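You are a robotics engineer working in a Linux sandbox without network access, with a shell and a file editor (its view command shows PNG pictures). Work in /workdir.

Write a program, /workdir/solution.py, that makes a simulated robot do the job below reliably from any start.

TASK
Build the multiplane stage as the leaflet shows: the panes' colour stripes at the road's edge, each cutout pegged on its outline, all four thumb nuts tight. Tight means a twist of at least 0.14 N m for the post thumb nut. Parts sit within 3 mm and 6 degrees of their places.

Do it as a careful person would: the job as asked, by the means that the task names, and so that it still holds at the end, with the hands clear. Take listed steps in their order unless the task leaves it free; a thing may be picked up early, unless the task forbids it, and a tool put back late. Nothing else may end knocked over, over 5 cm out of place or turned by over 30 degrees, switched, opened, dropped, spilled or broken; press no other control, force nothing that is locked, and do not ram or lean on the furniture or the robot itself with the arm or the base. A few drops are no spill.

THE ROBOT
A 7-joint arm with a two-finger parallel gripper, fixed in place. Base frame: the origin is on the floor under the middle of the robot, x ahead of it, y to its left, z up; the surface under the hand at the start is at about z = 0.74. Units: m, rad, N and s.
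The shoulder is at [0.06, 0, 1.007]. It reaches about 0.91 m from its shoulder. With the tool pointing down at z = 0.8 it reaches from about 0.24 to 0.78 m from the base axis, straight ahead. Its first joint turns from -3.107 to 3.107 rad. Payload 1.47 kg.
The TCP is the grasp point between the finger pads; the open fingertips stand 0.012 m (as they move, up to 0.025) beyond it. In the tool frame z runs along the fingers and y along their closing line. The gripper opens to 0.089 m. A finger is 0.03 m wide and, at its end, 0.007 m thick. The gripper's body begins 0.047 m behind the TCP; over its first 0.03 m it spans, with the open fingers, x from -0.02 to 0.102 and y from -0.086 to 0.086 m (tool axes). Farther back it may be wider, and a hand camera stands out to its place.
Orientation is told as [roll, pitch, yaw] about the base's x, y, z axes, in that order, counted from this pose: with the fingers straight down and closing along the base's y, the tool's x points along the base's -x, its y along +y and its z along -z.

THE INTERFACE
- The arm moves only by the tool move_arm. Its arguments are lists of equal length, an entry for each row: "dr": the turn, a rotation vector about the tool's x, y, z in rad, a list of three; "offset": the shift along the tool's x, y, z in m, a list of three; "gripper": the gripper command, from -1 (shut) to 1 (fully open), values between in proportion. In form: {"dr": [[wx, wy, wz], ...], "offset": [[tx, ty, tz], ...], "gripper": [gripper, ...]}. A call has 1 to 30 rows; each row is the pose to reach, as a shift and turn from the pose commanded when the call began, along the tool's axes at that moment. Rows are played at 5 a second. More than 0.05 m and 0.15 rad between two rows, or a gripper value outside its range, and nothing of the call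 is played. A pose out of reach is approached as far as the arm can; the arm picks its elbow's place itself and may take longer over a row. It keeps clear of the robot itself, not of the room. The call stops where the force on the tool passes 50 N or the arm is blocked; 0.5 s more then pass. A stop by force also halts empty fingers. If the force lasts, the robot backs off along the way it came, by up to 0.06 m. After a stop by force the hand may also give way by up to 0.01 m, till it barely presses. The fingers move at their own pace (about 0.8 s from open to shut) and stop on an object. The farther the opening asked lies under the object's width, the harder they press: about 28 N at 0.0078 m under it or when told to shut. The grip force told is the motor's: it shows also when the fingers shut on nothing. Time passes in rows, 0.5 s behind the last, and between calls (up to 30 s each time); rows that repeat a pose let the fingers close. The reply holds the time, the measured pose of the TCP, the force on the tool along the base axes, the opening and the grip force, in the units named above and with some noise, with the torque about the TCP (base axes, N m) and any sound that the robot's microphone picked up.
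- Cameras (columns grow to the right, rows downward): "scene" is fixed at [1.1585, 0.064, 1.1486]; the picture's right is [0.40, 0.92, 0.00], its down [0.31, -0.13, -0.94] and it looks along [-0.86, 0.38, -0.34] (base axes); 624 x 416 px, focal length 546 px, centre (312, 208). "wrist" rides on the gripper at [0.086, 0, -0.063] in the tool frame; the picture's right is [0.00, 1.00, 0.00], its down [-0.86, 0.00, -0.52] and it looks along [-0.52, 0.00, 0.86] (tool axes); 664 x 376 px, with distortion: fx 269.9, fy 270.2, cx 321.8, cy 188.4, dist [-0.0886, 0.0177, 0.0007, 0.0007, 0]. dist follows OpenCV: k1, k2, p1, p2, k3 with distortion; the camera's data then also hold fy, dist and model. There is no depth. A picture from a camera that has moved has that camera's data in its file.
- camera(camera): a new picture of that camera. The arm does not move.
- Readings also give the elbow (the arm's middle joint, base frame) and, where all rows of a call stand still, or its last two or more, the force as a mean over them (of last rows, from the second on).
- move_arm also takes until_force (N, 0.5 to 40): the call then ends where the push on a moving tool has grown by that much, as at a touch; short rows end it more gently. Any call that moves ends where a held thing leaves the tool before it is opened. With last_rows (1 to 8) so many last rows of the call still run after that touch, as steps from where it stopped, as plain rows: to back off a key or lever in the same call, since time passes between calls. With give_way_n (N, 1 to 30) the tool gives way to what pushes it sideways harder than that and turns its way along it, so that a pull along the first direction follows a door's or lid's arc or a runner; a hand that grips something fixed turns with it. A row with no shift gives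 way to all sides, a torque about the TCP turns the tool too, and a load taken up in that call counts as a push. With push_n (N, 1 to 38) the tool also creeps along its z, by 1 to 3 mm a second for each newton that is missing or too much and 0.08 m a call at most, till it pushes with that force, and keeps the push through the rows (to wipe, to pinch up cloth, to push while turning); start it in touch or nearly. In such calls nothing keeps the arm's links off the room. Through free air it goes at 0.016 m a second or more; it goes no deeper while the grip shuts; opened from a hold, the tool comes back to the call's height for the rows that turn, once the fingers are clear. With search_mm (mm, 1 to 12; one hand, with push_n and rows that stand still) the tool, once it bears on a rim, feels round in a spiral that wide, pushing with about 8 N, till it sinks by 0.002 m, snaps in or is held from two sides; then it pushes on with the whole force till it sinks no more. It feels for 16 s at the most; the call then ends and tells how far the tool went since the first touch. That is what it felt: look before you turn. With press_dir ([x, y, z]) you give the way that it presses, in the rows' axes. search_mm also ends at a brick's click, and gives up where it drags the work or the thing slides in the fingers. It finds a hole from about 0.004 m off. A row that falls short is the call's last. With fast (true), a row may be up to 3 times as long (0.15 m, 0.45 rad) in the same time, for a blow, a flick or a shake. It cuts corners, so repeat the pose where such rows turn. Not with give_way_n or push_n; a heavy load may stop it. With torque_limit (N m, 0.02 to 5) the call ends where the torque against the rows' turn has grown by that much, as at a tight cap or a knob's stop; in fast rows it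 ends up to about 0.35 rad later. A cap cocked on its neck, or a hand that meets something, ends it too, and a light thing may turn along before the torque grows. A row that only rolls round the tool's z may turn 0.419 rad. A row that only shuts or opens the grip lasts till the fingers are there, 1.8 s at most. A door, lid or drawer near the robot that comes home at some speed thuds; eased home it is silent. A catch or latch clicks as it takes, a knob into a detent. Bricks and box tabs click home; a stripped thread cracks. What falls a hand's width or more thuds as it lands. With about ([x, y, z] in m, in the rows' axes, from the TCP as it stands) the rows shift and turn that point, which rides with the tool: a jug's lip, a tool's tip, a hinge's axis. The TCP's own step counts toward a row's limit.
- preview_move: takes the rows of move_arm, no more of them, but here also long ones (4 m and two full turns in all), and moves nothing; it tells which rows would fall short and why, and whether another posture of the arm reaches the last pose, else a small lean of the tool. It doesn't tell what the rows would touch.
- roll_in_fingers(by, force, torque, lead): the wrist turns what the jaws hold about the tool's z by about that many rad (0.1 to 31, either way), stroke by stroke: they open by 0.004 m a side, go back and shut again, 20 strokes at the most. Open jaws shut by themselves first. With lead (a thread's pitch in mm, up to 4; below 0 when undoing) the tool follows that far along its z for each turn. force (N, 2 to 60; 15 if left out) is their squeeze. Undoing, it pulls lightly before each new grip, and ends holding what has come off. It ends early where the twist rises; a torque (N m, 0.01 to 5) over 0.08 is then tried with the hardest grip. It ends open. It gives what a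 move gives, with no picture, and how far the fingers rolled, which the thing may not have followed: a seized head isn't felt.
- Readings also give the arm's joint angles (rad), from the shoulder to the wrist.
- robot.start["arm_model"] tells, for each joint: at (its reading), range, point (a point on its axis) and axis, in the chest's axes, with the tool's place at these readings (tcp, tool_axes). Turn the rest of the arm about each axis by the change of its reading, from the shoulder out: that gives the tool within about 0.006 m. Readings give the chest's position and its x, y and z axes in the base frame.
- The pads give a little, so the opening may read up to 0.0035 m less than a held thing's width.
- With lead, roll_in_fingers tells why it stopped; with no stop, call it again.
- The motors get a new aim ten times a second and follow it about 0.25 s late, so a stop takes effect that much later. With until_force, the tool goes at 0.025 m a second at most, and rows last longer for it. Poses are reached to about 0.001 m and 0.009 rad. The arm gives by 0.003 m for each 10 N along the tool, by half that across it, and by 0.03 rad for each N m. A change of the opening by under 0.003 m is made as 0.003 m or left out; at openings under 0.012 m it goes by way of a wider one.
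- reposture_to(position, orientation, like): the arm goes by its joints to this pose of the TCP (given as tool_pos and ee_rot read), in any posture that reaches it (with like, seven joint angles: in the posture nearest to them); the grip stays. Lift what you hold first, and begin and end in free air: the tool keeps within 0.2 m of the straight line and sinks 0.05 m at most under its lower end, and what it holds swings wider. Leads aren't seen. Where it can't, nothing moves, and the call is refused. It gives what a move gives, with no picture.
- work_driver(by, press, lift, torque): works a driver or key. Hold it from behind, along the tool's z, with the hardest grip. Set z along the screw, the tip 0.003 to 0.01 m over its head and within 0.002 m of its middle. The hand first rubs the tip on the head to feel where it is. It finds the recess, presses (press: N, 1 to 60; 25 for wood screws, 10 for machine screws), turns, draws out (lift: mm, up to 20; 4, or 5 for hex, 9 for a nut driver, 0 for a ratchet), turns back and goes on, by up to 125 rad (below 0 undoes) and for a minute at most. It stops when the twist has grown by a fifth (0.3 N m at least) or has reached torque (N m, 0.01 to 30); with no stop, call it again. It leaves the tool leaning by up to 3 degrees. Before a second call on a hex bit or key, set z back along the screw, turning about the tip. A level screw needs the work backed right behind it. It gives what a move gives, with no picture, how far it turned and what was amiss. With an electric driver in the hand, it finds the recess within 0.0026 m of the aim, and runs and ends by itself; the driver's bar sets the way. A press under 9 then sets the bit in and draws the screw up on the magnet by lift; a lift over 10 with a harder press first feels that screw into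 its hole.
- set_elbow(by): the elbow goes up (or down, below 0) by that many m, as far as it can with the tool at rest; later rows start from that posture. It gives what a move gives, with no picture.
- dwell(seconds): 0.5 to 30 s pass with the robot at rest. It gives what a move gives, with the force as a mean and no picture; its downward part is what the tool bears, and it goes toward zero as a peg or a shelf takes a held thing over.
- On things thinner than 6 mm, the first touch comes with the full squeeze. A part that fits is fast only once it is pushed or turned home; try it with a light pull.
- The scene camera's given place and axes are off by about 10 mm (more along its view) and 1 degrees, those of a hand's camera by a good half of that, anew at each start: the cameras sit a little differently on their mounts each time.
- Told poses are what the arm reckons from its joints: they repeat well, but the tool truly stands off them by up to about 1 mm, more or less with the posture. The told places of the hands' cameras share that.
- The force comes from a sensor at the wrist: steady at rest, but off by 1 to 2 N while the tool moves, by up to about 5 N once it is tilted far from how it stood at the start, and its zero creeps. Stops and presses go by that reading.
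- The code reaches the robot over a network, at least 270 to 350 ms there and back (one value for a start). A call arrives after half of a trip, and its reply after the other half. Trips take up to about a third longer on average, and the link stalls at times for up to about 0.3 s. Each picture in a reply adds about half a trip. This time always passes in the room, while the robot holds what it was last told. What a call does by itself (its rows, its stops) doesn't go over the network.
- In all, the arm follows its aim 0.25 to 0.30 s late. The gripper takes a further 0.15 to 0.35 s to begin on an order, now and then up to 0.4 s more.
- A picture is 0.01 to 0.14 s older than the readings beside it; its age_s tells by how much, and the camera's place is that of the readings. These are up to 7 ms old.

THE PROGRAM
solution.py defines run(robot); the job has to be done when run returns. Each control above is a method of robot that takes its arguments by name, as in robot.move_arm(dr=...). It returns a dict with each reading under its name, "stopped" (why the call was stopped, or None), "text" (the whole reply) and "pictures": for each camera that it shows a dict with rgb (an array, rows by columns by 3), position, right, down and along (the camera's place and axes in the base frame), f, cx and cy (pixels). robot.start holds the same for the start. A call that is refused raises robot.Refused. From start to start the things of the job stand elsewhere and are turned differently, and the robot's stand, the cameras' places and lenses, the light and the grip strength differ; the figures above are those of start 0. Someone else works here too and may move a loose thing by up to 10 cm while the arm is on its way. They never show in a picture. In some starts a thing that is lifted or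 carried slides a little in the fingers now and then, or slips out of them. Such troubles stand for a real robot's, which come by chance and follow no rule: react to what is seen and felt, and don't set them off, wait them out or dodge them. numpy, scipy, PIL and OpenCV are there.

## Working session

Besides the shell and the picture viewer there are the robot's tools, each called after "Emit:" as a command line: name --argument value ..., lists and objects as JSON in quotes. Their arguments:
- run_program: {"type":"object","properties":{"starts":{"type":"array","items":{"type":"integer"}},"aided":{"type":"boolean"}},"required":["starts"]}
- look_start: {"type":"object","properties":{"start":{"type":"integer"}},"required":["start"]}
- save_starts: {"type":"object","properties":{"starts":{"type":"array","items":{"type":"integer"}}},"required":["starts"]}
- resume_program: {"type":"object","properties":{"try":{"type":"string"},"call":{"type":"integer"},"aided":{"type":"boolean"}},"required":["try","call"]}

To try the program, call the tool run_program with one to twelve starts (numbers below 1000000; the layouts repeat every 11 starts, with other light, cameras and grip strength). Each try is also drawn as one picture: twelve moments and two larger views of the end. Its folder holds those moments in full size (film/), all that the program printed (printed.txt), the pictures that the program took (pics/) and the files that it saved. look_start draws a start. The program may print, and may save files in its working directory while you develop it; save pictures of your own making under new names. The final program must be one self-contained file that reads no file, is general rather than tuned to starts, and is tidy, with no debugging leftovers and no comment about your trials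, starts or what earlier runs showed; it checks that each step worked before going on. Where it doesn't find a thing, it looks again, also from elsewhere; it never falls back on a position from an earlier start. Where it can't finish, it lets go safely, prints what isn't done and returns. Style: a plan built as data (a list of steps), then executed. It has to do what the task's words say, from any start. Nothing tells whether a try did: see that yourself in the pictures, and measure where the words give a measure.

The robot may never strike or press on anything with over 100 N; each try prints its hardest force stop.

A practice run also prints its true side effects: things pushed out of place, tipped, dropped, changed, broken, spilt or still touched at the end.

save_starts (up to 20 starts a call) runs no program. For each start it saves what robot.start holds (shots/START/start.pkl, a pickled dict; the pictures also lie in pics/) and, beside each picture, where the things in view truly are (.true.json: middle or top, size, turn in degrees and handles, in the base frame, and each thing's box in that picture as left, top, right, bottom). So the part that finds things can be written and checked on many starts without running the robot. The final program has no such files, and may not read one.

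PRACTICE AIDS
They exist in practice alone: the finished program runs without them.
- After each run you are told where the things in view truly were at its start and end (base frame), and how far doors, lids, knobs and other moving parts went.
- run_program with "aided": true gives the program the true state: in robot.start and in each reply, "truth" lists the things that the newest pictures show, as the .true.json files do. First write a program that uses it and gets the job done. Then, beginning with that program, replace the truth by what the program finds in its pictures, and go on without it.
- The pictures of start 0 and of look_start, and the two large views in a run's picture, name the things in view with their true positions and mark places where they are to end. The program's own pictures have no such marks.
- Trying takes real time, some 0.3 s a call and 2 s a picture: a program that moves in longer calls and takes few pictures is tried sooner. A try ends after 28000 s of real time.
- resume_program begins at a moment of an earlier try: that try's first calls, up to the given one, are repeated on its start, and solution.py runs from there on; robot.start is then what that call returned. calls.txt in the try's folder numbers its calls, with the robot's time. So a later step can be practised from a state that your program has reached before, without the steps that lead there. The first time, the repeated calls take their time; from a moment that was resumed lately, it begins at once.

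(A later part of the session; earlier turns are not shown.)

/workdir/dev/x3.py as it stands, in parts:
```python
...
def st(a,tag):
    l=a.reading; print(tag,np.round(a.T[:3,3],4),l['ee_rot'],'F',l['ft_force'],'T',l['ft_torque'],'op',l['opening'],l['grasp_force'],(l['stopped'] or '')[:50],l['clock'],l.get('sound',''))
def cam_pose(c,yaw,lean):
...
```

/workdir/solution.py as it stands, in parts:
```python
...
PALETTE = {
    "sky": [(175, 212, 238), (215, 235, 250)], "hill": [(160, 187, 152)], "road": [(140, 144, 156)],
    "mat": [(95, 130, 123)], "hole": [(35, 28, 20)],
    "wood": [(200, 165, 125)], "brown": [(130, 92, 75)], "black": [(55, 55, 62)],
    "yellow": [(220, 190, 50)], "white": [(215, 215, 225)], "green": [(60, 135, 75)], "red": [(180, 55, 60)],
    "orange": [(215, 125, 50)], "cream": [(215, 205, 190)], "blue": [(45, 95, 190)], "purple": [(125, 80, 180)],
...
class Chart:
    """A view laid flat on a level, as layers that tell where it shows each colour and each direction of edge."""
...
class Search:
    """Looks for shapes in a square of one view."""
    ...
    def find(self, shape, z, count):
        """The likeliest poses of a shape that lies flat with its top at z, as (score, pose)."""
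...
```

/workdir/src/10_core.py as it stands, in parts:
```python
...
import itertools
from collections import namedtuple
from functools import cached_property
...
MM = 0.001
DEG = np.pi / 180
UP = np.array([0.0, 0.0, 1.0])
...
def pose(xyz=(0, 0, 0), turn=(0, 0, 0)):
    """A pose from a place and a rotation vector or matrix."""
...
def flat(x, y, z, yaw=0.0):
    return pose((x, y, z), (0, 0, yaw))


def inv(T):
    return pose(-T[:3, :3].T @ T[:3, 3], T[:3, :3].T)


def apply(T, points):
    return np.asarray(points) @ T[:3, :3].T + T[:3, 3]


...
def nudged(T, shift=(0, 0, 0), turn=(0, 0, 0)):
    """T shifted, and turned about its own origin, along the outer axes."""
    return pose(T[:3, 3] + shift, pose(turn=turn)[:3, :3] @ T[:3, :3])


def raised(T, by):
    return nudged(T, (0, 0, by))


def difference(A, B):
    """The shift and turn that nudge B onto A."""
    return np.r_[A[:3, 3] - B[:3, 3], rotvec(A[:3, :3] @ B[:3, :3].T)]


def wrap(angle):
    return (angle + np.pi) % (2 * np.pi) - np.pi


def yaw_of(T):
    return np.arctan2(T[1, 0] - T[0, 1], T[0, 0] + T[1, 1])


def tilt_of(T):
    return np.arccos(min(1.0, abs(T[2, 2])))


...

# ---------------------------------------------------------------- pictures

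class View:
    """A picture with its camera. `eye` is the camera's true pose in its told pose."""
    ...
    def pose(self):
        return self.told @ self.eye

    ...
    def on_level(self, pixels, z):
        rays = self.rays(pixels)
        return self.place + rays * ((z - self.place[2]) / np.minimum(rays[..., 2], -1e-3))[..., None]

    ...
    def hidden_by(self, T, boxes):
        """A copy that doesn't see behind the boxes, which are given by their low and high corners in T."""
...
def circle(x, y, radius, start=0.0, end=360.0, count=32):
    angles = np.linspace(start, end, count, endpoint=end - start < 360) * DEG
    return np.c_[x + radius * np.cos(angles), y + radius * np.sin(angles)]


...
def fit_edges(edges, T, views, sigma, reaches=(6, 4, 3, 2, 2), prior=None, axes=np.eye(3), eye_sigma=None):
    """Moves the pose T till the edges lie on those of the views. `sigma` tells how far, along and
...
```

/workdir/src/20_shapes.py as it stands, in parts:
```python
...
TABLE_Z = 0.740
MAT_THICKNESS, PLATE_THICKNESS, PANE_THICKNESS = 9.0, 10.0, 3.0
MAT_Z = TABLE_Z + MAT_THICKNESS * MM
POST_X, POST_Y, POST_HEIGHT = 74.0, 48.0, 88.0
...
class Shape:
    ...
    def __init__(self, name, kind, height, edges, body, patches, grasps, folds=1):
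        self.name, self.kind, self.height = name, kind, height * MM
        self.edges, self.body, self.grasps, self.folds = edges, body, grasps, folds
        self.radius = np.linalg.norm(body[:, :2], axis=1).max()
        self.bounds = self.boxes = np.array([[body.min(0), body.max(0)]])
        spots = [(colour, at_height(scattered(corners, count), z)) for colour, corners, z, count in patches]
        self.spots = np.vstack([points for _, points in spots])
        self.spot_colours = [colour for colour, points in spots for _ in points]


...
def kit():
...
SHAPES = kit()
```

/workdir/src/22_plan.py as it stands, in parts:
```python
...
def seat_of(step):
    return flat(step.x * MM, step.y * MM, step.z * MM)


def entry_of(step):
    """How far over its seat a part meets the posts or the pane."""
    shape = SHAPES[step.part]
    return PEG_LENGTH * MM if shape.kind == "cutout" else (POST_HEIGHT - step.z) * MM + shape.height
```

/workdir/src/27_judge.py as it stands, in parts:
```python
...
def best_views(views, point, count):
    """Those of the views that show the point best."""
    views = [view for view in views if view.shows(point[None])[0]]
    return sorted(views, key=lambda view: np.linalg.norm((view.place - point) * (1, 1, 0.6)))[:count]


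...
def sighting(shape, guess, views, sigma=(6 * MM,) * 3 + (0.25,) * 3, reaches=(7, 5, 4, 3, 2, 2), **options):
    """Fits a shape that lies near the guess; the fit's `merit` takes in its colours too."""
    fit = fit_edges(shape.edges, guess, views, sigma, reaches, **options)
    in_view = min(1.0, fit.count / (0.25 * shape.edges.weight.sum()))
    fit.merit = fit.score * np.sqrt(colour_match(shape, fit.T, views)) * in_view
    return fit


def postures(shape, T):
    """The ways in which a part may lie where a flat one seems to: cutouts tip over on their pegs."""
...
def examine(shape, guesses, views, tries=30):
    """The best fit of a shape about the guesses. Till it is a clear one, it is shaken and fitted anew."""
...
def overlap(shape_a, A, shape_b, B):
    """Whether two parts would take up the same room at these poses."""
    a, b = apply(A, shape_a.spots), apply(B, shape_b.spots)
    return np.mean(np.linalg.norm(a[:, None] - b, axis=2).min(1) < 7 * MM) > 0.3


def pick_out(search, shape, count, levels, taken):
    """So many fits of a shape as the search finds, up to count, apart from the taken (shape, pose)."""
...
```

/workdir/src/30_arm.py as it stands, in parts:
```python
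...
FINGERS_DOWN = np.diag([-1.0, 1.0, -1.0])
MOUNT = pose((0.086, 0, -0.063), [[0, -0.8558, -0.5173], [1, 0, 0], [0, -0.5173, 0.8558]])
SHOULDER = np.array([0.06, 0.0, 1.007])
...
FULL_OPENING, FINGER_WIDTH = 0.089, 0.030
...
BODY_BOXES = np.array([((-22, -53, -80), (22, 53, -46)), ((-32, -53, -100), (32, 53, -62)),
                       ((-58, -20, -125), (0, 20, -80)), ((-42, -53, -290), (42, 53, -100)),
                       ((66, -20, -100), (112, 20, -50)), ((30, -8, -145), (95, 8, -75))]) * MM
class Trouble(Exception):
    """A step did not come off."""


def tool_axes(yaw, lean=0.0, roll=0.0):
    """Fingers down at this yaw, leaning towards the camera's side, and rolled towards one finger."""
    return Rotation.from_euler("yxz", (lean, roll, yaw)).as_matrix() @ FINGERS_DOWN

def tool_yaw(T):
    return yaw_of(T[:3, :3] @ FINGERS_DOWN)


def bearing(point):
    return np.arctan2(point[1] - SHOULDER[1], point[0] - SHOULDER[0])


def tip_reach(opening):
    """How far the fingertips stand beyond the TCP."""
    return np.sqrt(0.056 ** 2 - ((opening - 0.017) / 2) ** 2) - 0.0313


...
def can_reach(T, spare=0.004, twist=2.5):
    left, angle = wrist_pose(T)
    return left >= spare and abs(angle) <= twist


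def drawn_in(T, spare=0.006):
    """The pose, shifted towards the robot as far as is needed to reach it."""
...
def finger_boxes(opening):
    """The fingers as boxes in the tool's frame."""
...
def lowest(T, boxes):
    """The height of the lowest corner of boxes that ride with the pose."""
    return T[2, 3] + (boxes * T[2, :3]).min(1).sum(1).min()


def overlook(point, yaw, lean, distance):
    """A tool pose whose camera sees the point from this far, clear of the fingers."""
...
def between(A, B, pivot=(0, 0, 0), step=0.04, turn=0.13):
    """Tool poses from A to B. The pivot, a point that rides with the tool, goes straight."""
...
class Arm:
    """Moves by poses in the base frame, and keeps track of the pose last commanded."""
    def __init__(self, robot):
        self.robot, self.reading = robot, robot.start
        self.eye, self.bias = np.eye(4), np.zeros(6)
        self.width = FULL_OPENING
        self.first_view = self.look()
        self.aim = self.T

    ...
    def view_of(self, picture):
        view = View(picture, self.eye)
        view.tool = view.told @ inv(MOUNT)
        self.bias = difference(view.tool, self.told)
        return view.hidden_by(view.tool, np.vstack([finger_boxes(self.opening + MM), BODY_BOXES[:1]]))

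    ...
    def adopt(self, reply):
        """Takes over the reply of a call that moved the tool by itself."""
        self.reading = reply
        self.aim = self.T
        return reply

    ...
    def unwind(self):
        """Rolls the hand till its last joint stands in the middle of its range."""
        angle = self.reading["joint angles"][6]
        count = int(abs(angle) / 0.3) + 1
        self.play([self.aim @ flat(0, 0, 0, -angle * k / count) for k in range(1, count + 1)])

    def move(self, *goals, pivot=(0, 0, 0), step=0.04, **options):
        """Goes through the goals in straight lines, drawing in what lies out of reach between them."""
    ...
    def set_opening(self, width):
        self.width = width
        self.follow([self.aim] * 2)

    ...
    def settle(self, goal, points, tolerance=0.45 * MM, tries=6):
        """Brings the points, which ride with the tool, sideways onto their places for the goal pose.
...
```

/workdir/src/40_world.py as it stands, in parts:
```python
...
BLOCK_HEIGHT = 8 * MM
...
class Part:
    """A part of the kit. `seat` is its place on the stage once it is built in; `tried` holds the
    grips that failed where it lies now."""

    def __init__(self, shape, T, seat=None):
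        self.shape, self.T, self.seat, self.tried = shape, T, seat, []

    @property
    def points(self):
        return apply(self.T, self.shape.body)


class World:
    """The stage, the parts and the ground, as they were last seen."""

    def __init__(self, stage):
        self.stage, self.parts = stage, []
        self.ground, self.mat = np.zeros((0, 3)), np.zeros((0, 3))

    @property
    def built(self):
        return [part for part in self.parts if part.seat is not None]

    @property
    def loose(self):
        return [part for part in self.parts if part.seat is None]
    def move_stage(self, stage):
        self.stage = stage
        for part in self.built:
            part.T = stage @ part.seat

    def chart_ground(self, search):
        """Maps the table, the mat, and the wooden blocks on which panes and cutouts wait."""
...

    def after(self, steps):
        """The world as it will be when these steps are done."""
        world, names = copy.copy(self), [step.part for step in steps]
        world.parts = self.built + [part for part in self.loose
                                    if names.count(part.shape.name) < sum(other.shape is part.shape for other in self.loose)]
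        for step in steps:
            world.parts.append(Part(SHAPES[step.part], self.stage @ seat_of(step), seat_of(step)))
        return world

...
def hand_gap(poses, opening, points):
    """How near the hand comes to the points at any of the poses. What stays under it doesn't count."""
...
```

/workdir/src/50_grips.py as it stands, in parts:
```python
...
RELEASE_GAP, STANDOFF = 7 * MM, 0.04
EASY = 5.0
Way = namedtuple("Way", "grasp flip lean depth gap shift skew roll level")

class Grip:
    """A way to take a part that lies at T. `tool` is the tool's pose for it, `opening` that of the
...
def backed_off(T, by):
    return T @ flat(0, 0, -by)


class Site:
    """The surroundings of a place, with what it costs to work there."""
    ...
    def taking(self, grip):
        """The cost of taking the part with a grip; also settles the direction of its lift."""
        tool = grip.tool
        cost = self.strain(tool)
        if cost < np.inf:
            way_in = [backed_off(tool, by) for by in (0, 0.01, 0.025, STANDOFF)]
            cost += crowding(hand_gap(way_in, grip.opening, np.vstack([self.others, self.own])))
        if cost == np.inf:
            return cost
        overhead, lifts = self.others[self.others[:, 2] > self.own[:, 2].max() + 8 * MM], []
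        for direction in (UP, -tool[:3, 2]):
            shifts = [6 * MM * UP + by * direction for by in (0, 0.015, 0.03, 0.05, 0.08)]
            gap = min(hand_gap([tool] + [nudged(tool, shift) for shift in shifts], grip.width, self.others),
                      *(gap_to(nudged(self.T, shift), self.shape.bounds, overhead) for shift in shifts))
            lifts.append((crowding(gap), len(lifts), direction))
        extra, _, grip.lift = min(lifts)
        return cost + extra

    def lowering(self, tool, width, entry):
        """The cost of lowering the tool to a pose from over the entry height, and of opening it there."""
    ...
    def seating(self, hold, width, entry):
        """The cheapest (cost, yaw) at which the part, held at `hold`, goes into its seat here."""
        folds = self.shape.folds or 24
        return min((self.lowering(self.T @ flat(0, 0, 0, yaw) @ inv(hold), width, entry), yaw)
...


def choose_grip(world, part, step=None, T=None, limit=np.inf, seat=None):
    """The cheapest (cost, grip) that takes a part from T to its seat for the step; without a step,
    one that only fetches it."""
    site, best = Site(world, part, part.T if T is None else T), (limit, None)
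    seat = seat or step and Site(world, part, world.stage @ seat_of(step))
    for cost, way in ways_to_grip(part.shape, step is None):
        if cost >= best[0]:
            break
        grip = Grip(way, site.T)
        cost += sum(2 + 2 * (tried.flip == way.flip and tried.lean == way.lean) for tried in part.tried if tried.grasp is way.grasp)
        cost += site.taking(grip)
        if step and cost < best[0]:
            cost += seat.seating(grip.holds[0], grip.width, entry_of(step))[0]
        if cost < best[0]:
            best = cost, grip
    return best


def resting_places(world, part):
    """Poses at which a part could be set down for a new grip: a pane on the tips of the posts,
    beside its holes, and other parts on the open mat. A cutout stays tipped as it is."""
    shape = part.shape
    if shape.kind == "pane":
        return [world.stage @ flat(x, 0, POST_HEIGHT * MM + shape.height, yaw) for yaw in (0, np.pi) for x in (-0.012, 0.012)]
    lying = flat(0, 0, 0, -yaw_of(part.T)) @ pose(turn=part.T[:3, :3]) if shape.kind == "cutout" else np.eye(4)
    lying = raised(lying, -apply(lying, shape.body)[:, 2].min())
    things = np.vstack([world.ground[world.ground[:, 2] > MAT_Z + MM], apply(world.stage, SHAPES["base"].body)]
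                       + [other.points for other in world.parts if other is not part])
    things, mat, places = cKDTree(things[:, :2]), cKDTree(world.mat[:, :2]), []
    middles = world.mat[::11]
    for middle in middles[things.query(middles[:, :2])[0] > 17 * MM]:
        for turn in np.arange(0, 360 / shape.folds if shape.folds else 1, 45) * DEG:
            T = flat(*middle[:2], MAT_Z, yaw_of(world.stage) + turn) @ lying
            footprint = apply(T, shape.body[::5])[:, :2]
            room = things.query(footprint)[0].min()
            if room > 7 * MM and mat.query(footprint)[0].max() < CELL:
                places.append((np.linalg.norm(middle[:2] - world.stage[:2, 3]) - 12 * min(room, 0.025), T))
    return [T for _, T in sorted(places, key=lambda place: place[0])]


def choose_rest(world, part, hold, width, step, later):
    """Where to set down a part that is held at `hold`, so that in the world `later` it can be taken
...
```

View /workdir/tmp/a.png

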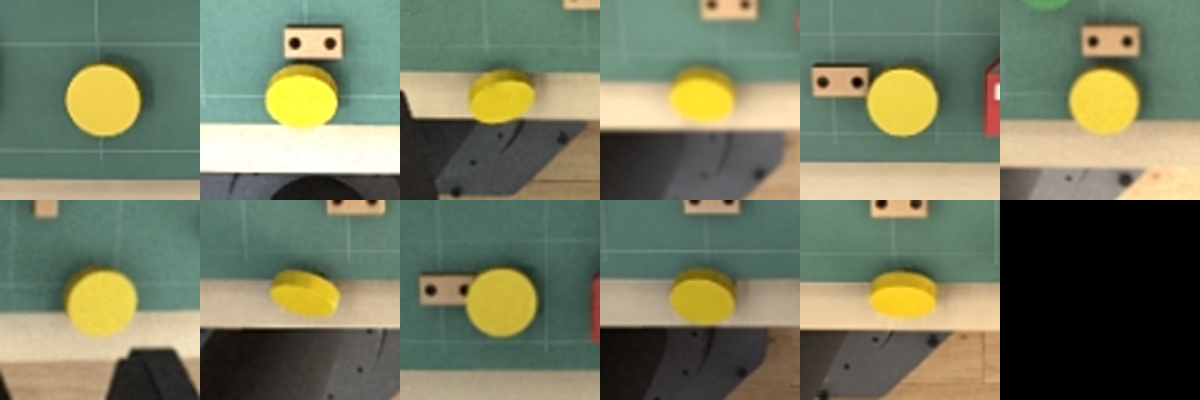

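```bash
cd /workdir
cat > src/60_scout.py <<'E'


# ---------------------------------------------------------------- getting about and looking

STAGE_Z = MAT_Z + PLATE_THICKNESS * MM
SAFE_Z = STAGE_Z + 0.118
# Rounds of places on the stage to look at, each with the hand's turn; the later ones only when a part is missing.
SURVEY = [([(0, .03), (-.27, .03), (-.28, -.12), (-.05, -.12), (.17, -.12), (.39, -.12), (.29, .03)], -90),
          ([(.45, 0), (.4, -.2), (.13, -.2), (.1, .02), (-.1, .02), (-.13, -.2), (-.4, -.2), (-.45, 0)], -130)]
WATCHED_MIDDLE, WATCHED_SIZE = flat(0, -0.07, 0), (1.25, 0.6)


def resting(shape, T):
    """A fitted pose without a tilt that is only noise. A disc gets the axis that it's tipped about as its x."""
    if tilt_of(T) < (0.2 if shape.kind == "nut" else 0.04):
        return flat(*T[:3, 3], yaw_of(T))
    if shape.hides_pegs and tilt_of(T) > 0.2:
        axis = np.cross(UP, T[:3, 2]) @ T[:3, :3]
        return T @ flat(0, 0, 0, wrap(2 * np.arctan2(axis[1], axis[0])) / 2)
    return T


class Scout:
    """Takes the hand about over the table, and keeps the world as its camera sees it."""

    def __init__(self, robot):
        self.arm, self.world = Arm(robot), World(None)
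        self.held = self.hold = None

    def headroom(self, T):
        """How far the hand and its load are, at a tool pose, over the height at which they clear everything."""
        low = lowest(T, np.vstack([finger_boxes(self.arm.width), BODY_BOXES]))
        return (min(low, lowest(T @ self.hold, self.held.shape.bounds)) if self.held else low) - SAFE_Z

    def aloft(self, T, direction=UP):
        return drawn_in(nudged(T, direction * max(0, -self.headroom(T)) / direction[2]))

    def go(self, *goals, **options):
        stop = self.arm.move(*goals, **options)
        if stop:
            raise Trouble(stop)

    def rise(self, direction=UP, step=0.025):
        if self.headroom(self.arm.aim) < -3 * MM:
            self.go(self.aloft(self.arm.aim, direction), step=step)

    def travel(self, goal):
        """Goes up, over everything, and down to the goal."""
        self.rise()
        over = self.aloft(goal)
        self.go(*map(self.aloft, between(self.arm.aim, over, self.hold[:3, 3] if self.held else (0, 0, 0))), step=0.048)
        if np.linalg.norm(difference(over, goal)) > MM:
            self.go(goal, step=0.02)

    def look_at(self, point, yaw, distance=0.3, lean=20 * DEG):
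        self.travel(self.aloft(overlook(point, yaw, lean, distance)))
        return self.arm.look()

    def masked(self, view, parts, without=None):
        """The view without what the load and these parts hide."""
        if self.held and self.held is not without:
            view = view.hidden_by(view.tool @ self.hold, self.held.shape.boxes)
        for part in parts:
            if part is not without and part is not self.held:
                view = view.hidden_by(part.T, part.shape.boxes)
        return view

    def find_stage(self):
        """Finds the stage's base, first where the pictures at hand show it and then all round."""
        base, arm = SHAPES["base"], self.arm
        hints = [place for view in (View(arm.robot.start["pictures"]["scene"]), arm.first_view)
                 for place in Search([view], flat(*view.on_level(view.centre, STAGE_Z)), (1.2, 1.2)).find(base, STAGE_Z, 1)]
        places = [T[:3, 3] for _, T in sorted(hints, key=lambda place: -place[0])]
        places += [apply(flat(*SHOULDER[:2], STAGE_Z, angle * DEG), (0.55, 0, 0)) for angle in (80, 40, 0, -40, -80, -120, 120)]
        for place in places:
            view = self.look_at(place, bearing(place) - np.pi)
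            for score, T in Search([view], flat(*place), (0.8, 0.8)).find(base, STAGE_Z, 1):
                log("stage hint", score, T)
                if score > 0.28:
                    views = [self.look_at(T[:3, 3], bearing(T[:3, 3]) + turn * DEG, 0.23, lean * DEG)
                             for turn, lean in ((90, 20), (135, -10), (225, -10), (270, 20))]
                    if self.calibrate(T, views + [view], (16, 16, 12, 12, 8, 6, 4, 3, 2, 2, 2)):
                        return views
        raise Trouble("the stage's base was not found")

    def calibrate(self, T, views, reaches):
        """Fits the base, and with it the camera's mount; tells whether that worked."""
        fit = fit_edges(SHAPES["base"].edges, T, views, (0.02, 0.02, 3 * MM, 0.001, 0.001, 0.1), reaches,
                        eye_sigma=[6 * MM] * 3 + [0.012] * 3)
        log("calibrate", fit.score, fit.T, difference(self.arm.eye, np.eye(4)) * 1000)
        if fit.score > DOUBTFUL:
            self.world.move_stage(fit.T)
        else:
            self.arm.eye[:] = np.eye(4)
        return fit.score > DOUBTFUL

    def look_round(self, places, turn):
        stage = self.world.stage
        return [self.look_at(apply(stage, (x, y, 0)), yaw_of(stage) + turn * DEG) for x, y in places]

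    def first_survey(self):
        """Finds the stage, sets the camera's mount and brightness right, and finds the parts."""
        self.arm.unwind()
        close_views = self.find_stage()
        views = self.look_round(*SURVEY[0])
        if not self.calibrate(self.world.stage, close_views + views, (4, 3, 2, 2, 2)):
            raise Trouble("the stage's base was lost from sight")
        chart = Chart(views, self.world.stage @ flat(0, -0.065, MAT_Z - STAGE_Z), (0.66, 0.27))
        self.arm.gain = float(sum(PALETTE["mat"][0]) / np.median(chart.colours[chart.shown], axis=0).sum())
        for view in views:
            view.image = view.image * self.arm.gain
        self.find_parts(views)

    def survey(self):
        """Finds the stage and all loose parts anew."""
        views = self.look_round(*SURVEY[0])
        self.relocate_stage(views)
        self.find_parts(views)

    def find_parts(self, views):
        """Picks the loose parts out of the views, and looks from elsewhere for those that are missing."""
        world = self.world
        world.parts = world.built
        wanted = Counter(SHAPES[step.part] for step in PLAN) - Counter(part.shape for part in world.built)
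        for places, turn in [([], 0)] + SURVEY[1:]:
            views = views + self.look_round(places, turn)
            search = Search([self.masked(view, world.built) for view in views], world.stage @ WATCHED_MIDDLE, WATCHED_SIZE)
            for shape in sorted(wanted, key=lambda shape: -shape.radius):
                taken = [(part.shape, part.T) for part in world.parts]
                for fit in pick_out(search, shape, wanted[shape], world.levels(shape, bool(places)), taken):
                    world.parts.append(Part(shape, resting(shape, fit.T)))
                    wanted[shape] -= 1
                    log("found", shape.name, fit.merit, inv(world.stage) @ fit.T)
            wanted = +wanted
            if not wanted:
                break
        log("missing", [shape.name for shape in wanted])
        world.chart_ground(search)

    def fit_stage(self, T, views, sigma, reaches):
        """Fits the base near T, through what is built on it."""
        built = [Part(part.shape, T @ part.seat) for part in self.world.built]
        return fit_edges(SHAPES["base"].edges, T, [self.masked(view, built) for view in views],
                         (sigma, sigma, 0.3 * MM, 0.001, 0.001, 5 * sigma), reaches)

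    def follow_stage(self, view):
        """Takes up a small shift of the stage."""
        stage = self.world.stage
        fit = self.fit_stage(stage, [view], 1.5 * MM, (4, 3, 2, 2))
        log("stage", fit.score, fit.count, difference(fit.T, stage) * 1000)
        if fit.score < 0.3:
            raise Trouble("the stage isn't where it was")
        self.world.move_stage(fit.T)

    def relocate_stage(self, views):
        """Finds the stage again, wherever it may have been pushed."""
        stage = self.world.stage
        guesses = [stage] + [T for _, T in Search(views, stage, (0.55, 0.55)).find(SHAPES["base"], stage[2, 3], 3)]
        views = best_views(views, stage[:3, 3], 4)
        fits = [self.fit_stage(self.fit_stage(T, views, 8 * MM, (8, 6, 4, 3)).T, views, 2 * MM, (3, 2, 2)) for T in guesses]
        fit = max(fits, key=lambda fit: fit.score)
        log("relocate", [round(fit.score, 2) for fit in fits], difference(fit.T, stage) * 1000)
        if fit.score < 0.3:
            raise Trouble("the stage was lost from sight")
        self.world.move_stage(fit.T)

    def refit(self, part, views, guesses=None):
        """Fits a loose part in close views. It has to lie about where it was thought to."""
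        shape, views = part.shape, [self.masked(view, self.world.parts, part) for view in views]
        fit = sighting(shape, part.T, views, (3 * MM, 3 * MM, 1.5 * MM, 0.04, 0.04, 0.05), (7, 5, 4, 3, 2, 2))
        if fit.merit < CLEAR or guesses:
            log("refit first", fit.merit)
            fit = max(fit, examine(shape, guesses or [part.T], views, 12), key=lambda fit: fit.merit)
        log("refit", shape.name, fit.merit, fit.score, difference(fit.T, part.T) * 1000, "tilt", tilt_of(fit.T) / DEG)
        if fit.merit < DOUBTFUL:
            raise Trouble(f"the {shape.name} isn't where it was")
        part.T = resting(shape, fit.T)

    def refit_hold(self, view, holds):
        """Fits the load in the fingers, which may have slid there from one of the holds."""
        shape, options = self.held.shape, {"axes": view.tool[:3, :3]}
        firm, loose = (0.8 * MM, 0.6 * MM, 0.8 * MM, 0.012, 0.02, 0.012), (4 * MM, 1.5 * MM, 4 * MM, 0.04, 0.15, 0.04)
        fit = max((sighting(shape, view.tool @ hold, [view], firm, (5, 4, 3, 2, 2), **options) for hold in holds), key=lambda fit: fit.merit)
        slides = [np.eye(4)] + [pose((x, 0, z), (0, turn, 0)) for x, z, turn in (
            (0, 0.004, 0), (0.004, 0, 0), (-0.004, 0, 0), (0, 0, 0.12), (0, 0, -0.12), (0, 0.003, 0.3), (0, 0.003, -0.3))]
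        pads = flat(0, 0, tip_reach(self.arm.opening) - 4 * MM)
        slid = max((sighting(shape, view.tool @ pads @ slide @ inv(pads) @ holds[0], [view], loose, (10, 8, 6, 4, 3, 2, 2), **options)
                    for slide in slides[:1 if fit.merit > CLEAR + 0.1 else None]), key=lambda fit: fit.merit)
        log("hold", fit.merit, difference(inv(view.tool) @ fit.T, holds[0]) * 1000, "slid", slid.merit, difference(inv(view.tool) @ slid.T, holds[0]) * 1000)
        fit = slid if slid.merit > fit.merit + 0.06 else fit
        if fit.merit < 0.25:
            raise Trouble(f"the {shape.name} doesn't sit in the fingers as it should")
        self.hold = inv(view.tool) @ fit.T
E
cat > src/70_build.py <<'E'


# ---------------------------------------------------------------- building

HOVER = 3 * MM
TIGHT, TWIST, PITCH = 0.14, 0.22, 1.0
ATTEMPTS = 7


def guide_points(shape):
    """The holes or pegs by which a part finds its seat."""
    if shape.kind == "cutout":
        return np.c_[shape.pegs * MM, np.full(2, -shape.height)]
    xs, ys = {"pane": (POST_X, POST_Y), "riser": (0, POST_Y), "nut": (0, 0)}[shape.kind]
    return np.array([(x * MM, y * MM, -shape.height) for x in (-xs, xs) for y in (-ys, ys)])


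def probes(shape):
    """Offsets from its seat at which to offer a part, till it goes in."""
    turns = [flat(0, 0, 0, turn * DEG) for turn in (12, -12, 24, -24) if shape.hides_pegs]
    return [np.eye(4)] * 2 + turns + [flat(*xy, 0) for xy in circle(0, 0, 1.4 * MM, count=6)[[0, 3, 1, 4, 2, 5]]]


class Builder(Scout):
    """Carries out the steps of the plan."""

    def __init__(self, robot):
        super().__init__(robot)
        self.remaining, self.source = list(PLAN), None

    # ---- taking and letting go

    def take(self, part, grip):
        """Picks a part up, looking at it twice on the way in and once in the fingers."""
        arm, shape = self.arm, part.shape
        log("TAKE", shape.name, inv(self.world.stage) @ part.T, grip)
        arm.width = min(FULL_OPENING, grip.opening)
        self.travel(self.aloft(nudged(backed_off(grip.tool, STANDOFF), 0.05 * grip.lift), grip.lift))
        views = []
        for standoff in (STANDOFF, 0.025):
            views.append(arm.look())
            self.refit(part, views)
            grip = Grip(grip.way, part.T)
            if Site(self.world, part, part.T).taking(grip) == np.inf:
                raise Rethink(f"the {shape.name} lies otherwise than it seemed")
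            self.go(backed_off(grip.tool, standoff), step=0.025)
        self.world.failures.append((part.T[:3, 3], grip.way))
        if arm.slide(grip.tool[:3, 3] - arm.aim[:3, 3], 4, 4 * MM):
            short = (grip.tool[:3, 3] - arm.T[:3, 3]) @ grip.tool[:3, 2]
            log("approach stopped", short * 1000)
            self.go(backed_off(arm.aim, MM if short < 1.5 * MM else STANDOFF), step=0.02)
            if short >= 1.5 * MM:
                raise Trouble(f"something is in the way of the {shape.name}")
        miss = inv(arm.T) @ grip.tool
        arm.set_opening(0)
        log("gripped", arm.opening, grip.width, difference(miss, np.eye(4)) * 1000)
        if not -4.5 * MM < arm.opening - grip.width < 3 * MM:
            arm.set_opening(min(FULL_OPENING, grip.opening))
            self.go(backed_off(arm.aim, STANDOFF), step=0.02)
            raise Trouble(f"the grip on the {shape.name} failed")
        holds = [nudged(miss @ hold, (0, -miss[1, 3], 0)) for hold in grip.holds]
        self.held, self.hold, self.source = part, holds[0], part.T
        self.go(raised(arm.aim, 6 * MM), step=3 * MM)
        self.rise(grip.lift)
        self.refit_hold(arm.look(), holds)
        self.world.failures.pop()

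    def let_go(self, gap=RELEASE_GAP):
        """Opens the fingers a little and draws them away upwards."""
        arm, part = self.arm, self.held
        part.T = arm.T @ self.hold
        arm.set_opening(min(FULL_OPENING, arm.opening + MM + gap))
        self.held = None
        self.go(raised(arm.aim, 0.015), step=5 * MM)
        self.rise()

    def lower(self, by, force, step):
        """Lowers the load till it bears on something; tells whether it does."""
        arm = self.arm
        bottom, free = arm.aim[2, 3] - by, np.array(arm.reading["ft_force"])
        for _ in range(4):
            stopped = arm.aim[2, 3] > bottom + 0.3 * MM and arm.slide((0, 0, bottom - arm.aim[2, 3]), force, step)
            push = arm.reading["ft_force"] - free
            log("lower", stopped, (arm.T[2, 3] - bottom) * 1000, push, arm.reading["ft_torque"])
            if arm.opening < 3 * MM:
                raise Trouble(f"the {self.held.shape.name} slipped out of the fingers")
            if not stopped or np.linalg.norm(push) > 0.7 * force:
                break
        return stopped

    def put_down(self, T):
        """Sets the load down at a pose on the table; tells whether the place was free."""
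        arm = self.arm
        log("PUT DOWN", inv(self.world.stage) @ T)
        tool = T @ inv(self.hold)
        self.travel(raised(tool, 0.035))
        self.lower(0.027, 3, 5 * MM) or self.lower(0.013, 2, 1.5 * MM)
        log("put down at", (arm.T[2, 3] - tool[2, 3]) * 1000)
        if arm.T[2, 3] - tool[2, 3] > 6 * MM:
            self.world.block(T, self.held.shape)
            self.rise()
            return False
        self.go(raised(arm.aim, 0.5 * MM))
        self.let_go()
        return True

    # ---- moving a part to where it can be taken better

    def outlook(self, part):
        """The step in which a part will be built in, and the world as it will be by then."""
        index = [step.part for step in self.remaining].index(part.shape.name)
        return self.remaining[index], self.world.after(self.remaining[:index])

    def fetch(self, part):
        """Moves a part to a place from which it can be taken to its seat."""
        world, shape = self.world, part.shape
        grip = choose_grip(world, part)[1]
        if not grip:
            return self.make_room(part)
        if shape.hides_pegs and not part.pegs_known:
            part.T = part.T @ flat(0, 0, 0, grip.way.grasp.angle)
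            lift, grip = grip.lift, Grip(grip.way._replace(grasp=shape.grasps[0]), part.T)
            grip.lift = lift
        place = choose_rest(world, part, grip.holds[0], grip.width, *self.outlook(part))
        if place is None:
            raise Trouble(f"there's no place to set the {shape.name} down")
        self.take(part, grip)
        self.set_aside(place)
        self.refit(part, [self.arm.look(), self.look_at(part.T[:3, 3], tool_yaw(self.arm.aim) + 0.5, 0.2)],
                   postures(shape, part.T) if shape.kind == "cutout" else None)
        if shape.hides_pegs and not part.pegs_known and tilt_of(part.T) < 0.2:
            part.T = part.T @ flat(0, 0, 0, np.pi / 2)
        part.pegs_known = True

    def set_aside(self, place=None):
        """Sets the load down at the place or, if that won't do, at another."""
        world, part, width = self.world, self.held, self.arm.opening
        for _ in range(4):
            if place is None or Site(world, part, place).lowering(place @ inv(self.hold), width, 0) == np.inf:
                place = choose_rest(world, part, self.hold, width, *self.outlook(part))
            if self.put_down(self.source if place is None else place):
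                return
            place = None
        raise Trouble(f"there's no place to set the {part.shape.name} down")

    def make_room(self, part):
        """Moves away the nearest of the loose things that hem a part in."""
        near = cKDTree(part.points)
        gaps = {other: near.query(other.points)[0].min() for other in self.world.loose if other is not part}
        for other in sorted(gaps, key=gaps.get):
            if gaps[other] < 0.05 and choose_grip(self.world, other)[1]:
                return self.fetch(other)
        raise Trouble(f"there's no way to grip the {part.shape.name}")

    def clear_the_way(self):
        """Fetches the parts that the growing stage would keep the hand from."""
        for part in self.world.loose:
            step, later = self.outlook(part)
            if (step is not self.remaining[0] and part.shape.kind != "pane"
                    and np.linalg.norm(part.T[:2, 3] - later.stage[:2, 3]) < 0.2
                    and not choose_grip(later, part, step, limit=EASY)[1]):
                self.fetch(part)

    # ---- seating

    def support(self, step, view):
        """The stage's frame as the step's part finds it: a cutout goes by the pane that it stands on."""
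        self.follow_stage(view)
        if SHAPES[step.part].kind != "cutout":
            return self.world.stage
        pane = [part for part in self.world.built if part.shape.kind == "pane"][-1]
        over = [part for part in self.world.built if part.seat[2, 3] > pane.seat[2, 3]]
        fit = fit_edges(pane.shape.edges, pane.T, [self.masked(view, over)], (MM, MM, 0.3 * MM, 0.002, 0.002, 0.01), (4, 3, 2, 2))
        log("pane", fit.score, difference(fit.T, pane.T) * 1000)
        return raised(fit.T, -pane.seat[2, 3])

    def insert(self, step):
        """Lowers the load into its seat, feeling round for it if need be; returns the seat."""
        arm, part, world = self.arm, self.held, self.world
        shape, entry, width = part.shape, entry_of(step), arm.opening
        site = Site(world, part, world.stage @ seat_of(step))
        cost, yaw = site.seating(self.hold, width, entry)
        if cost == np.inf:
            raise Trouble(f"the {shape.name} can't be seated as it is held")
        seat = seat_of(step) @ flat(0, 0, 0, yaw)
        log("INSERT", step, cost)
        self.travel(raised(world.stage @ seat, entry + 0.012) @ inv(self.hold))
        for probe in probes(shape):
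            view = arm.look()
            self.refit_hold(view, [self.hold])
            goal = self.support(step, view) @ seat @ probe
            if Site(world, part, goal).lowering(goal @ inv(self.hold), width, entry) == np.inf:
                log("probe skipped")
                continue
            hover = raised(goal, entry + HOVER) @ inv(self.hold)
            self.go(hover, step=0.01)
            error = arm.settle(hover, apply(self.hold, guide_points(shape)), 0.5 * MM if shape.kind == "nut" else 0.7 * MM, 4)
            log("settled", error * 1000)
            if self.press_home(shape, goal, entry):
                return seat
            self.go(raised(hover, 3 * MM), step=0.01)
        raise Trouble(f"the {shape.name} would not go into its seat")

    def press_home(self, shape, goal, entry):
        """Lowers the load from just over its entry; tells whether it got down to the goal."""
        def height():
            return (self.arm.T @ self.hold)[2, 3] - goal[2, 3]

        if shape.kind == "nut":
            return self.lower(HOVER + 4 * MM, 2, MM) and self.screw_down(goal)
        self.lower(HOVER + 7 * MM, 1.5 if shape.kind == "pane" else 2, MM)
        log("entered", (height() - entry) * 1000)
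        if height() > entry - 2.5 * MM:
            return False
        if height() > 7 * MM:
            self.lower(height() - 4 * MM, 5, 4 * MM)
        if height() > -0.5 * MM:
            self.lower(height() + 2.5 * MM, 4, 1.5 * MM)
        log("home", difference(self.arm.T @ self.hold, goal) * 1000)
        return height() < 2.2 * MM

    def screw_down(self, goal):
        """Turns the nut that stands on its post down till it is tight."""
        arm = self.arm
        log("nut on post", difference(arm.T @ self.hold, goal) * 1000)
        self.go(raised(arm.aim, 0.7 * MM))
        for _ in range(4):
            reply = arm.adopt(arm.robot.roll_in_fingers(by=12, force=15, torque=TWIST, lead=PITCH))
            arm.width = arm.opening
            log("roll", difference(arm.T @ self.hold, goal) * 1000, reply["text"])
            arm.look()  # dev
            if reply["stopped"]:
                break
        return True

    def is_seated(self, shape, seat, views):
        """Whether the views show such a part in this seat; gives the seat as it is seen, or None."""
        stage = self.world.stage
        views = [self.masked(view, [part for part in self.world.built if part.seat[2, 3] >= seat[2, 3] - MM]) for view in views]
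        fit = sighting(shape, stage @ seat, views, (1.5 * MM, 1.5 * MM, 0.7 * MM, 0.01, 0.01, 0.04), (5, 4, 3, 2, 2))
        seen = inv(stage) @ fit.T
        error = difference(seen, seat)
        log("seated?", shape.name, fit.merit, fit.score, error * 1000)
        if fit.merit > DOUBTFUL and np.linalg.norm(error[:3]) < 2.7 * MM and np.linalg.norm(error[3:]) < 5 * DEG:
            return flat(*seen[:2, 3], seat[2, 3], yaw_of(seen))
        return None

    def install(self, step):
        """Brings a part to its seat, by way of a better place if need be, and checks it there."""
        world = self.world
        for fetched in range(4):
            parts = [part for part in world.loose if part.shape.name == step.part]
            if not parts:
                raise Trouble(f"no {step.part} was found")
            (cost, grip), part = min(((choose_grip(world, part, step, limit=12), part) for part in parts), key=lambda choice: choice[0][0])
            log("STEP", step, cost)
            if grip and part.pegs_known and (cost < EASY or fetched or not choose_grip(world, part, limit=cost - 4)[1]):
                break
            self.fetch(part)
        else:
            raise Trouble(f"the {step.part} can't be taken to its seat")
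        self.take(part, grip)
        seat = self.insert(step)
        self.let_go()
        view = self.arm.look()
        part.seat = self.is_seated(part.shape, seat, [view])
        if part.seat is None:
            raise Trouble(f"the {step.part} doesn't sit in its seat")
        world.move_stage(world.stage)

    # ---- steps

    def recover(self):
        """Frees the hand and takes stock again."""
        arm = self.arm
        if self.held and arm.opening < 3 * MM:
            self.held = None
        self.rise()
        if self.held:
            self.set_aside()
        arm.width = FULL_OPENING
        self.survey()
        step = self.remaining[0]
        shape, seat = SHAPES[step.part], self.world.stage @ seat_of(step)
        if shape.kind != "nut":
            views = [self.look_at(seat[:3, 3], yaw_of(seat) + turn * DEG, 0.2) for turn in (-120, -60)]
            seen = self.is_seated(shape, seat_of(step), views)
            if seen is not None:
                self.world.parts = [part for part in self.world.parts if part.seat is not None or not overlap(shape, seat, part.shape, part.T)]
                self.world.parts.append(Part(shape, seat, seen))
                return True
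        return False

    def carry_out(self, step):
        """Does a step, and tries it again after any trouble."""
        trouble, fresh = None, len(self.remaining) == len(PLAN)
        for _ in range(ATTEMPTS):
            try:
                if trouble and not isinstance(trouble, Rethink):
                    fresh = True
                    if self.recover():
                        break
                if fresh:
                    self.clear_the_way()
                self.install(step)
                break
            except Trouble as new:
                trouble = new
                log("TROUBLE", new)
        else:
            raise trouble
        self.remaining.pop(0)

    def withdraw(self):
        """Sets down what is still held and takes the hand clear."""
        try:
            if self.held and self.arm.opening > 3 * MM:
                self.rise()
                self.set_aside(self.source)
            self.rise()
            self.arm.width = FULL_OPENING
            self.go(drawn_in(raised(self.arm.aim, 0.06)))
        except Trouble as trouble:
            print(f"The hand could not be taken clear: {trouble}.")


def run(robot):
    builder = Builder(robot)
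    dev_start(builder)  # dev
    try:
        builder.first_survey()
        for step in PLAN:
            builder.carry_out(step)
        print("The stage is built and its four nuts are tight.")
    except Trouble as trouble:
        print(f"Stopped, because {trouble}. Not done: {', '.join(step.part for step in builder.remaining)}.")
    builder.withdraw()
    dev_end(builder)  # dev
E
cat > dev/devlog.py <<'E'


import pickle, time as _time
_B = {}
def _fmt(x):
    if isinstance(x, np.ndarray) and x.shape == (4, 4):
        return "<%.1f %.1f %.1f y%.1f t%.1f>" % (*(x[:3, 3] * 1000), yaw_of(x) / DEG, tilt_of(x) / DEG)
    if isinstance(x, np.ndarray):
        return "[" + " ".join("%.1f" % v for v in x) + "]"
    if isinstance(x, Grip):
        w = x.way
        return 'g%d,%d/%d f%d l%d d%.0f' % (w[0].point[0] * 1000, w[0].point[1] * 1000, w[0].angle / DEG, w.flip, round(w[2] / DEG), w[3] * 1000) + (' gap7' if w.gap < .01 else '') + ''.join(
            ' %s%d' % (n, round(v)) for n, v in (('sh', w.shift * 1000), ('sk', w.skew / DEG), ('ro', w.roll / DEG), ('lev', w.level)) if v) + ('' if x.lift is UP else ' axial')
    if isinstance(x, (float, np.floating)):
        return "%.3g" % x
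    if isinstance(x, Step):
        return "%s(%d,%d)" % x[:3]
    return str(x).replace("\n", " | ")
def log(*a):
    b = _B.get("b")
    with open("log.txt", "a") as f:
        print("%4d p%d" % (b.arm.reading["clock"] if b else 0, _B.get("n", 0)), *map(_fmt, a), file=f)
    if a[0] == "TROUBLE":
        _B.setdefault("t", []).append(str(a[1])[:60])
def dev_start(b):
    _B.update(b=b, n=1, meta=[])
    look = b.arm.look
    def counted():
        v = look(); _B["n"] += 1; w = b.world
        _B["meta"].append(dict(n=_B["n"], clock=b.arm.reading["clock"], eye=b.arm.eye.copy(), gain=b.arm.gain, opening=b.arm.opening, stage=w.stage, held=b.held and b.held.shape.name, hold=b.hold,
                               parts=[(p.shape.name, p.T, p.seat) for p in w.parts]))
        pickle.dump(_B["meta"], open("meta.pkl", "wb"))
        return v
    b.arm.look = counted
def dev_end(b):
    print("t", round(b.arm.reading["clock"]), "cpu", round(_time.process_time()), "troubles", _B.get("t"))
E
cat > dev/build.py <<'E'
import glob,sys,re
t=''.join(open(f).read() for f in sorted(glob.glob('/workdir/src/*.py')))
if len(sys.argv)>1:
    t+=open('/workdir/dev/devlog.py').read()+''.join(open(f).read() for f in sys.argv[2:])
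else:
    t='\n'.join(l for l in t.split('\n') if not re.match(r'\s*log\(',l) and not l.endswith('# dev'))
compile(t,'s','exec'); open('/workdir/solution.py','w').write(t); print(t.count('\n'),'lines')
E
python - <<'E'
import re
def sub(f,a,b):
    t=open(f).read(); assert t.count(a)==1,(f,a,t.count(a)); open(f,'w').write(t.replace(a,b))
sub('src/10_core.py','from collections import namedtuple','from collections import Counter, namedtuple')
sub('src/20_shapes.py','''        self.radius = np.linalg.norm(body[:, :2], axis=1).max()
''','''        self.radius = np.linalg.norm(body[:, :2], axis=1).max()
        self.hides_pegs = kind == "cutout" and folds > 1
''')
sub('src/30_arm.py','''    """A step did not come off."""
''','''    """A step did not come off."""


class Rethink(Trouble):
    """A step has to be planned anew, though nothing has been touched."""
''')
sub('src/30_arm.py','self.eye, self.bias = np.eye(4), np.zeros(6)','self.eye, self.gain, self.bias = np.eye(4), 1.0, np.zeros(6)')
sub('src/30_arm.py','''        view.tool = view.told @ inv(MOUNT)
''','''        view.image, view.tool = view.image * self.gain, view.told @ inv(MOUNT)
''')
sub('src/40_world.py','''    """A part of the kit. `seat` is its place on the stage once it is built in; `tried` holds the
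    grips that failed where it lies now."""

    def __init__(self, shape, T, seat=None):
        self.shape, self.T, self.seat, self.tried = shape, T, seat, []
''','''    """A part of the kit. `seat` is its place on the stage once it is built in."""

    def __init__(self, shape, T, seat=None):
        self.shape, self.T, self.seat, self.pegs_known = shape, T, seat, not shape.hides_pegs
''')
sub('src/40_world.py','''    """The stage, the parts and the ground, as they were last seen."""

    def __init__(self, stage):
        self.stage, self.parts = stage, []
''','''    """The stage, the parts and the ground, as they were last seen, and where which grips have failed."""

    def __init__(self, stage):
        self.stage, self.parts, self.failures = stage, [], []
''')
sub('src/40_world.py','''    def after(self, steps):''','''    def block(self, T, shape):
        """Notes that something stands where the shape would lie at this pose."""
        self.ground = np.vstack([self.ground, apply(raised(T, 0.01), shape.body)])

    def levels(self, shape, anywhere):
        """The heights at which the top of a loose part is likely to be, or may be at all."""
        grounds = [MAT_Z + BLOCK_HEIGHT] if shape.kind == "pane" else [MAT_Z + MM, TABLE_Z + MM]
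        if anywhere:
            grounds += [MAT_Z + 0.015, MAT_Z + 0.03] + [part.T[2, 3] for part in self.built if part.shape.kind == "pane"][-1:]
            grounds += [self.stage[2, 3] + POST_HEIGHT * MM] * (shape.kind != "cutout")
        return [ground + shape.height for ground in grounds]

    def after(self, steps):''')
sub('src/50_grips.py','''        cost += sum(2 + 2 * (tried.flip == way.flip and tried.lean == way.lean) for tried in part.tried if tried.grasp is way.grasp)
''','''        cost += sum(1 + 2 * (failed.flip == way.flip and failed.lean == way.lean) for place, failed in world.failures
                    if failed.grasp is way.grasp and np.linalg.norm(place - site.T[:3, 3]) < 0.015)
''')
sub('src/50_grips.py','''self.others),
                      *(gap_to''','''self.others),
                      hand_gap([nudged(way_in[-1], by * direction) for by in (0.02, 0.045)], grip.opening, self.others),
                      *(gap_to''')
sub('src/50_grips.py','''    lying = flat(0, 0, 0, -yaw_of(part.T)) @ pose(turn=part.T[:3, :3]) if shape.kind == "cutout" else np.eye(4)
''','''    lying = flat(0, 0, 0, -yaw_of(part.T)) @ pose(turn=part.T[:3, :3]) if shape.kind == "cutout" else np.eye(4)
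    lying = pose(turn=(DISC_TIP, 0, 0)) if shape.hides_pegs else lying
''')
sub('src/50_grips.py','''beside its holes, and other parts on the open mat. A cutout stays tipped as it is."""''','''beside its holes, and other parts on the open mat. A cutout stays tipped as it is, and a disc is
    tipped so that it falls over its pegs and shows their line."""''')
sub('src/50_grips.py','EASY = 5.0\n','EASY, DISC_TIP = 5.0, 21 * DEG\n')
sub('src/50_grips.py','''        if cost >= best[0]:
            break
        grip = Grip(way, site.T)
''','''        if cost >= best[0]:
            break
        if step and part.shape.kind == "nut" and way.lean and can_reach(raised(seat.T, 0.035) @ pose(turn=FINGERS_DOWN), 3 * MM, np.pi):
            continue
        grip = Grip(way, site.T)
''')
E
python dev/build.py dev; python -m pyflakes solution.py 2>/dev/null | head
```

```text
1747 lines
```

Emit:
run_program --starts '[33,37]' --aided true

```text
start 33: the program ran to its end; ended at 551 s after 257 calls; force stops 0; side effects: none; picture: runs/010_start33/film.png
truly, at the start (base frame, m): tall riser middle [0.503, 0.392, 0.764], turned 9.0 degrees; tall riser middle [0.605, 0.37, 0.764], turned 0.0 degrees; pane with blue grips middle [0.555, 0.535, 0.765], turned 0.0 degrees; cloud cutout middle [0.357, 0.393, 0.758], turned 93.0 degrees; sun cutout middle [0.205, 0.323, 0.758], turned 0.0 degrees; medium riser middle [0.419, 0.34, 0.761], turned 175.0 degrees; medium riser middle [0.565, 0.37, 0.761], turned 0.0 degrees; pane with green grips middle [0.049, 0.344, 0.765], turned 170.0 degrees; house cutout middle [0.29, 0.323, 0.758], turned 0.0 degrees; tree cutout middle [0.205, 0.395, 0.758], turned 0.0 degrees; low riser middle [0.721, 0.486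, 0.749], turned -28.0 degrees; low riser middle [0.645, 0.37, 0.758], turned 0.0 degrees; pane with purple grips middle [0.045, 0.535, 0.765], turned 0.0 degrees; skating cat cutout middle [0.376, 0.323, 0.758], turned 0.0 degrees; ramp cutout middle [0.289, 0.396, 0.758], turned 0.0 degrees; post thumb nut middle [0.184, 0.449, 0.755], turned -58.0 degrees
truly, at the end (base frame, m): tall riser middle [0.503, 0.392, 0.764], turned 9.0 degrees; tall riser middle [0.605, 0.37, 0.764], turned 0.0 degrees; pane with blue grips middle [0.555, 0.535, 0.765], turned 0.0 degrees; cloud cutout middle [0.357, 0.393, 0.758], turned 93.0 degrees; sun cutout middle [0.205, 0.323, 0.758], turned 0.0 degrees; medium riser middle [0.419, 0.34, 0.761], turned 175.0 degrees; medium riser middle [0.565, 0.37, 0.761], turned 0.0 degrees; pane with green grips middle [0.049, 0.344, 0.765], turned 170.0 degrees; house cutout middle [0.29, 0.323, 0.758], turned 0.0 degrees; tree cutout middle [0.205, 0.395, 0.758], turned 0.0 degrees; low riser middle [0.721, 0.486, 0.749], turned -28.0 degrees; low riser middle [0.645, 0.37, 0.758], turned 0.0 degrees; pane with purple grips middle [0.045, 0.535, 0.765], turned 0.0 degrees; skating cat cutout middle [0.376, 0.323, 0.758], turned 0.0 degrees; ramp cutout middle [0.289, 0.396, 0.758], turned 0.0 degrees; post thumb nut middle [0.184, 0.449, 0.755], turned -58.0 degrees
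Stopped, because the thumb nut lies otherwise than it seemed. Not done: tall riser, tall riser, blue pane, sun, cloud, medium riser, medium riser, green pane, tree, house, low riser, low riser, purple pane, ramp, cat, thumb nut, thumb nut, thumb nut, thumb nut.
t 550 cpu 161 troubles ["the thumb nut doesn't sit in the fingers as it should", "the thumb nut isn't where it was", 'the grip on the thumb nut failed', 'the grip on the thumb nut failed', 'the grip on the thumb nut failed', 'the grip on the thumb nut failed', 'the thumb nut lies otherwise than it seemed']

start 37: the program ran to its end; ended at 902 s after 484 calls; force stops 0; side effects: none; picture: runs/010_start37/film.png
truly, at the start (base frame, m): tall riser middle [0.488, -0.451, 0.755], turned 119.0 degrees; tall riser middle [0.52, -0.305, 0.764], turned -90.0 degrees; pane with blue grips middle [0.685, -0.255, 0.765], turned -90.0 degrees; cloud cutout middle [0.569, -0.05, 0.755], turned -28.0 degrees; sun cutout middle [0.465, 0.066, 0.756], turned -21.0 degrees; medium riser middle [0.459, -0.141, 0.761], turned 72.0 degrees; medium riser middle [0.52, -0.265, 0.761], turned -90.0 degrees; pane with green grips middle [0.515, 0.255, 0.765], turned -90.0 degrees; house cutout middle [0.473, 0.01, 0.758], turned -90.0 degrees; tree cutout middle [0.545, 0.095, 0.758], turned -90.0 degrees; low riser middle [0.52, -0.225, 0.758], turned -90.0 degrees; low riser middle [0.461, -0.35, 0.758], turned 86.0 degrees; pane with purple grips middle [0.685, 0.255, 0.765], turned -90.0 degrees; skating cat cutout middle [0.473, -0.075, 0.758], turned -90.0 degrees; ramp cutout middle [0.546, 0.011, 0.758], turned -90.0 degrees; post thumb nut middle [0.632, 0.117, 0.755], turned -90.0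 degrees
truly, at the end (base frame, m): tall riser middle [0.671, -0.074, 0.774], turned 90.0 degrees; tall riser middle [0.671, 0.074, 0.774], turned -90.0 degrees; pane with blue grips middle [0.669, 0.0, 0.797], turned -90.0 degrees; cloud cutout middle [0.633, -0.232, 0.755], turned -90.0 degrees; sun cutout middle [0.657, -0.144, 0.756], turned -136.0 degrees; medium riser middle [0.459, -0.141, 0.761], turned 72.0 degrees; medium riser middle [0.52, -0.265, 0.761], turned -90.0 degrees; pane with green grips middle [0.515, 0.255, 0.765], turned -90.0 degrees; house cutout middle [0.473, 0.01, 0.758], turned -90.0 degrees; tree cutout middle [0.545, 0.095, 0.758], turned -90.0 degrees; low riser middle [0.52, -0.225, 0.758], turned -90.0 degrees; low riser middle [0.461, -0.35, 0.758], turned 86.0 degrees; pane with purple grips middle [0.685, 0.255, 0.765], turned -90.0 degrees; skating cat cutout middle [0.473, -0.075, 0.758], turned -90.0 degrees; ramp cutout middle [0.546, 0.011, 0.758], turned -90.0 degrees; post thumb nut middle [0.522, -0.118, 0.755], turned -172.0 degrees
Stopped, because the sun doesn't sit in the fingers as it should. Not done: sun, cloud, medium riser, medium riser, green pane, tree, house, low riser, low riser, purple pane, ramp, cat, thumb nut, thumb nut, thumb nut, thumb nut.
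t 902 cpu 112 troubles ['stopped in row 5: the held thing left the tool; the commande', "the sun doesn't sit in the fingers as it should", 'the cloud lies otherwise than it seemed', 'the sun lies otherwise than it seemed', "the sun doesn't sit in the fingers as it should", "the sun doesn't sit in the fingers as it should", "the sun doesn't sit in the fingers as it should", "the sun doesn't sit in the fingers as it should"]
```

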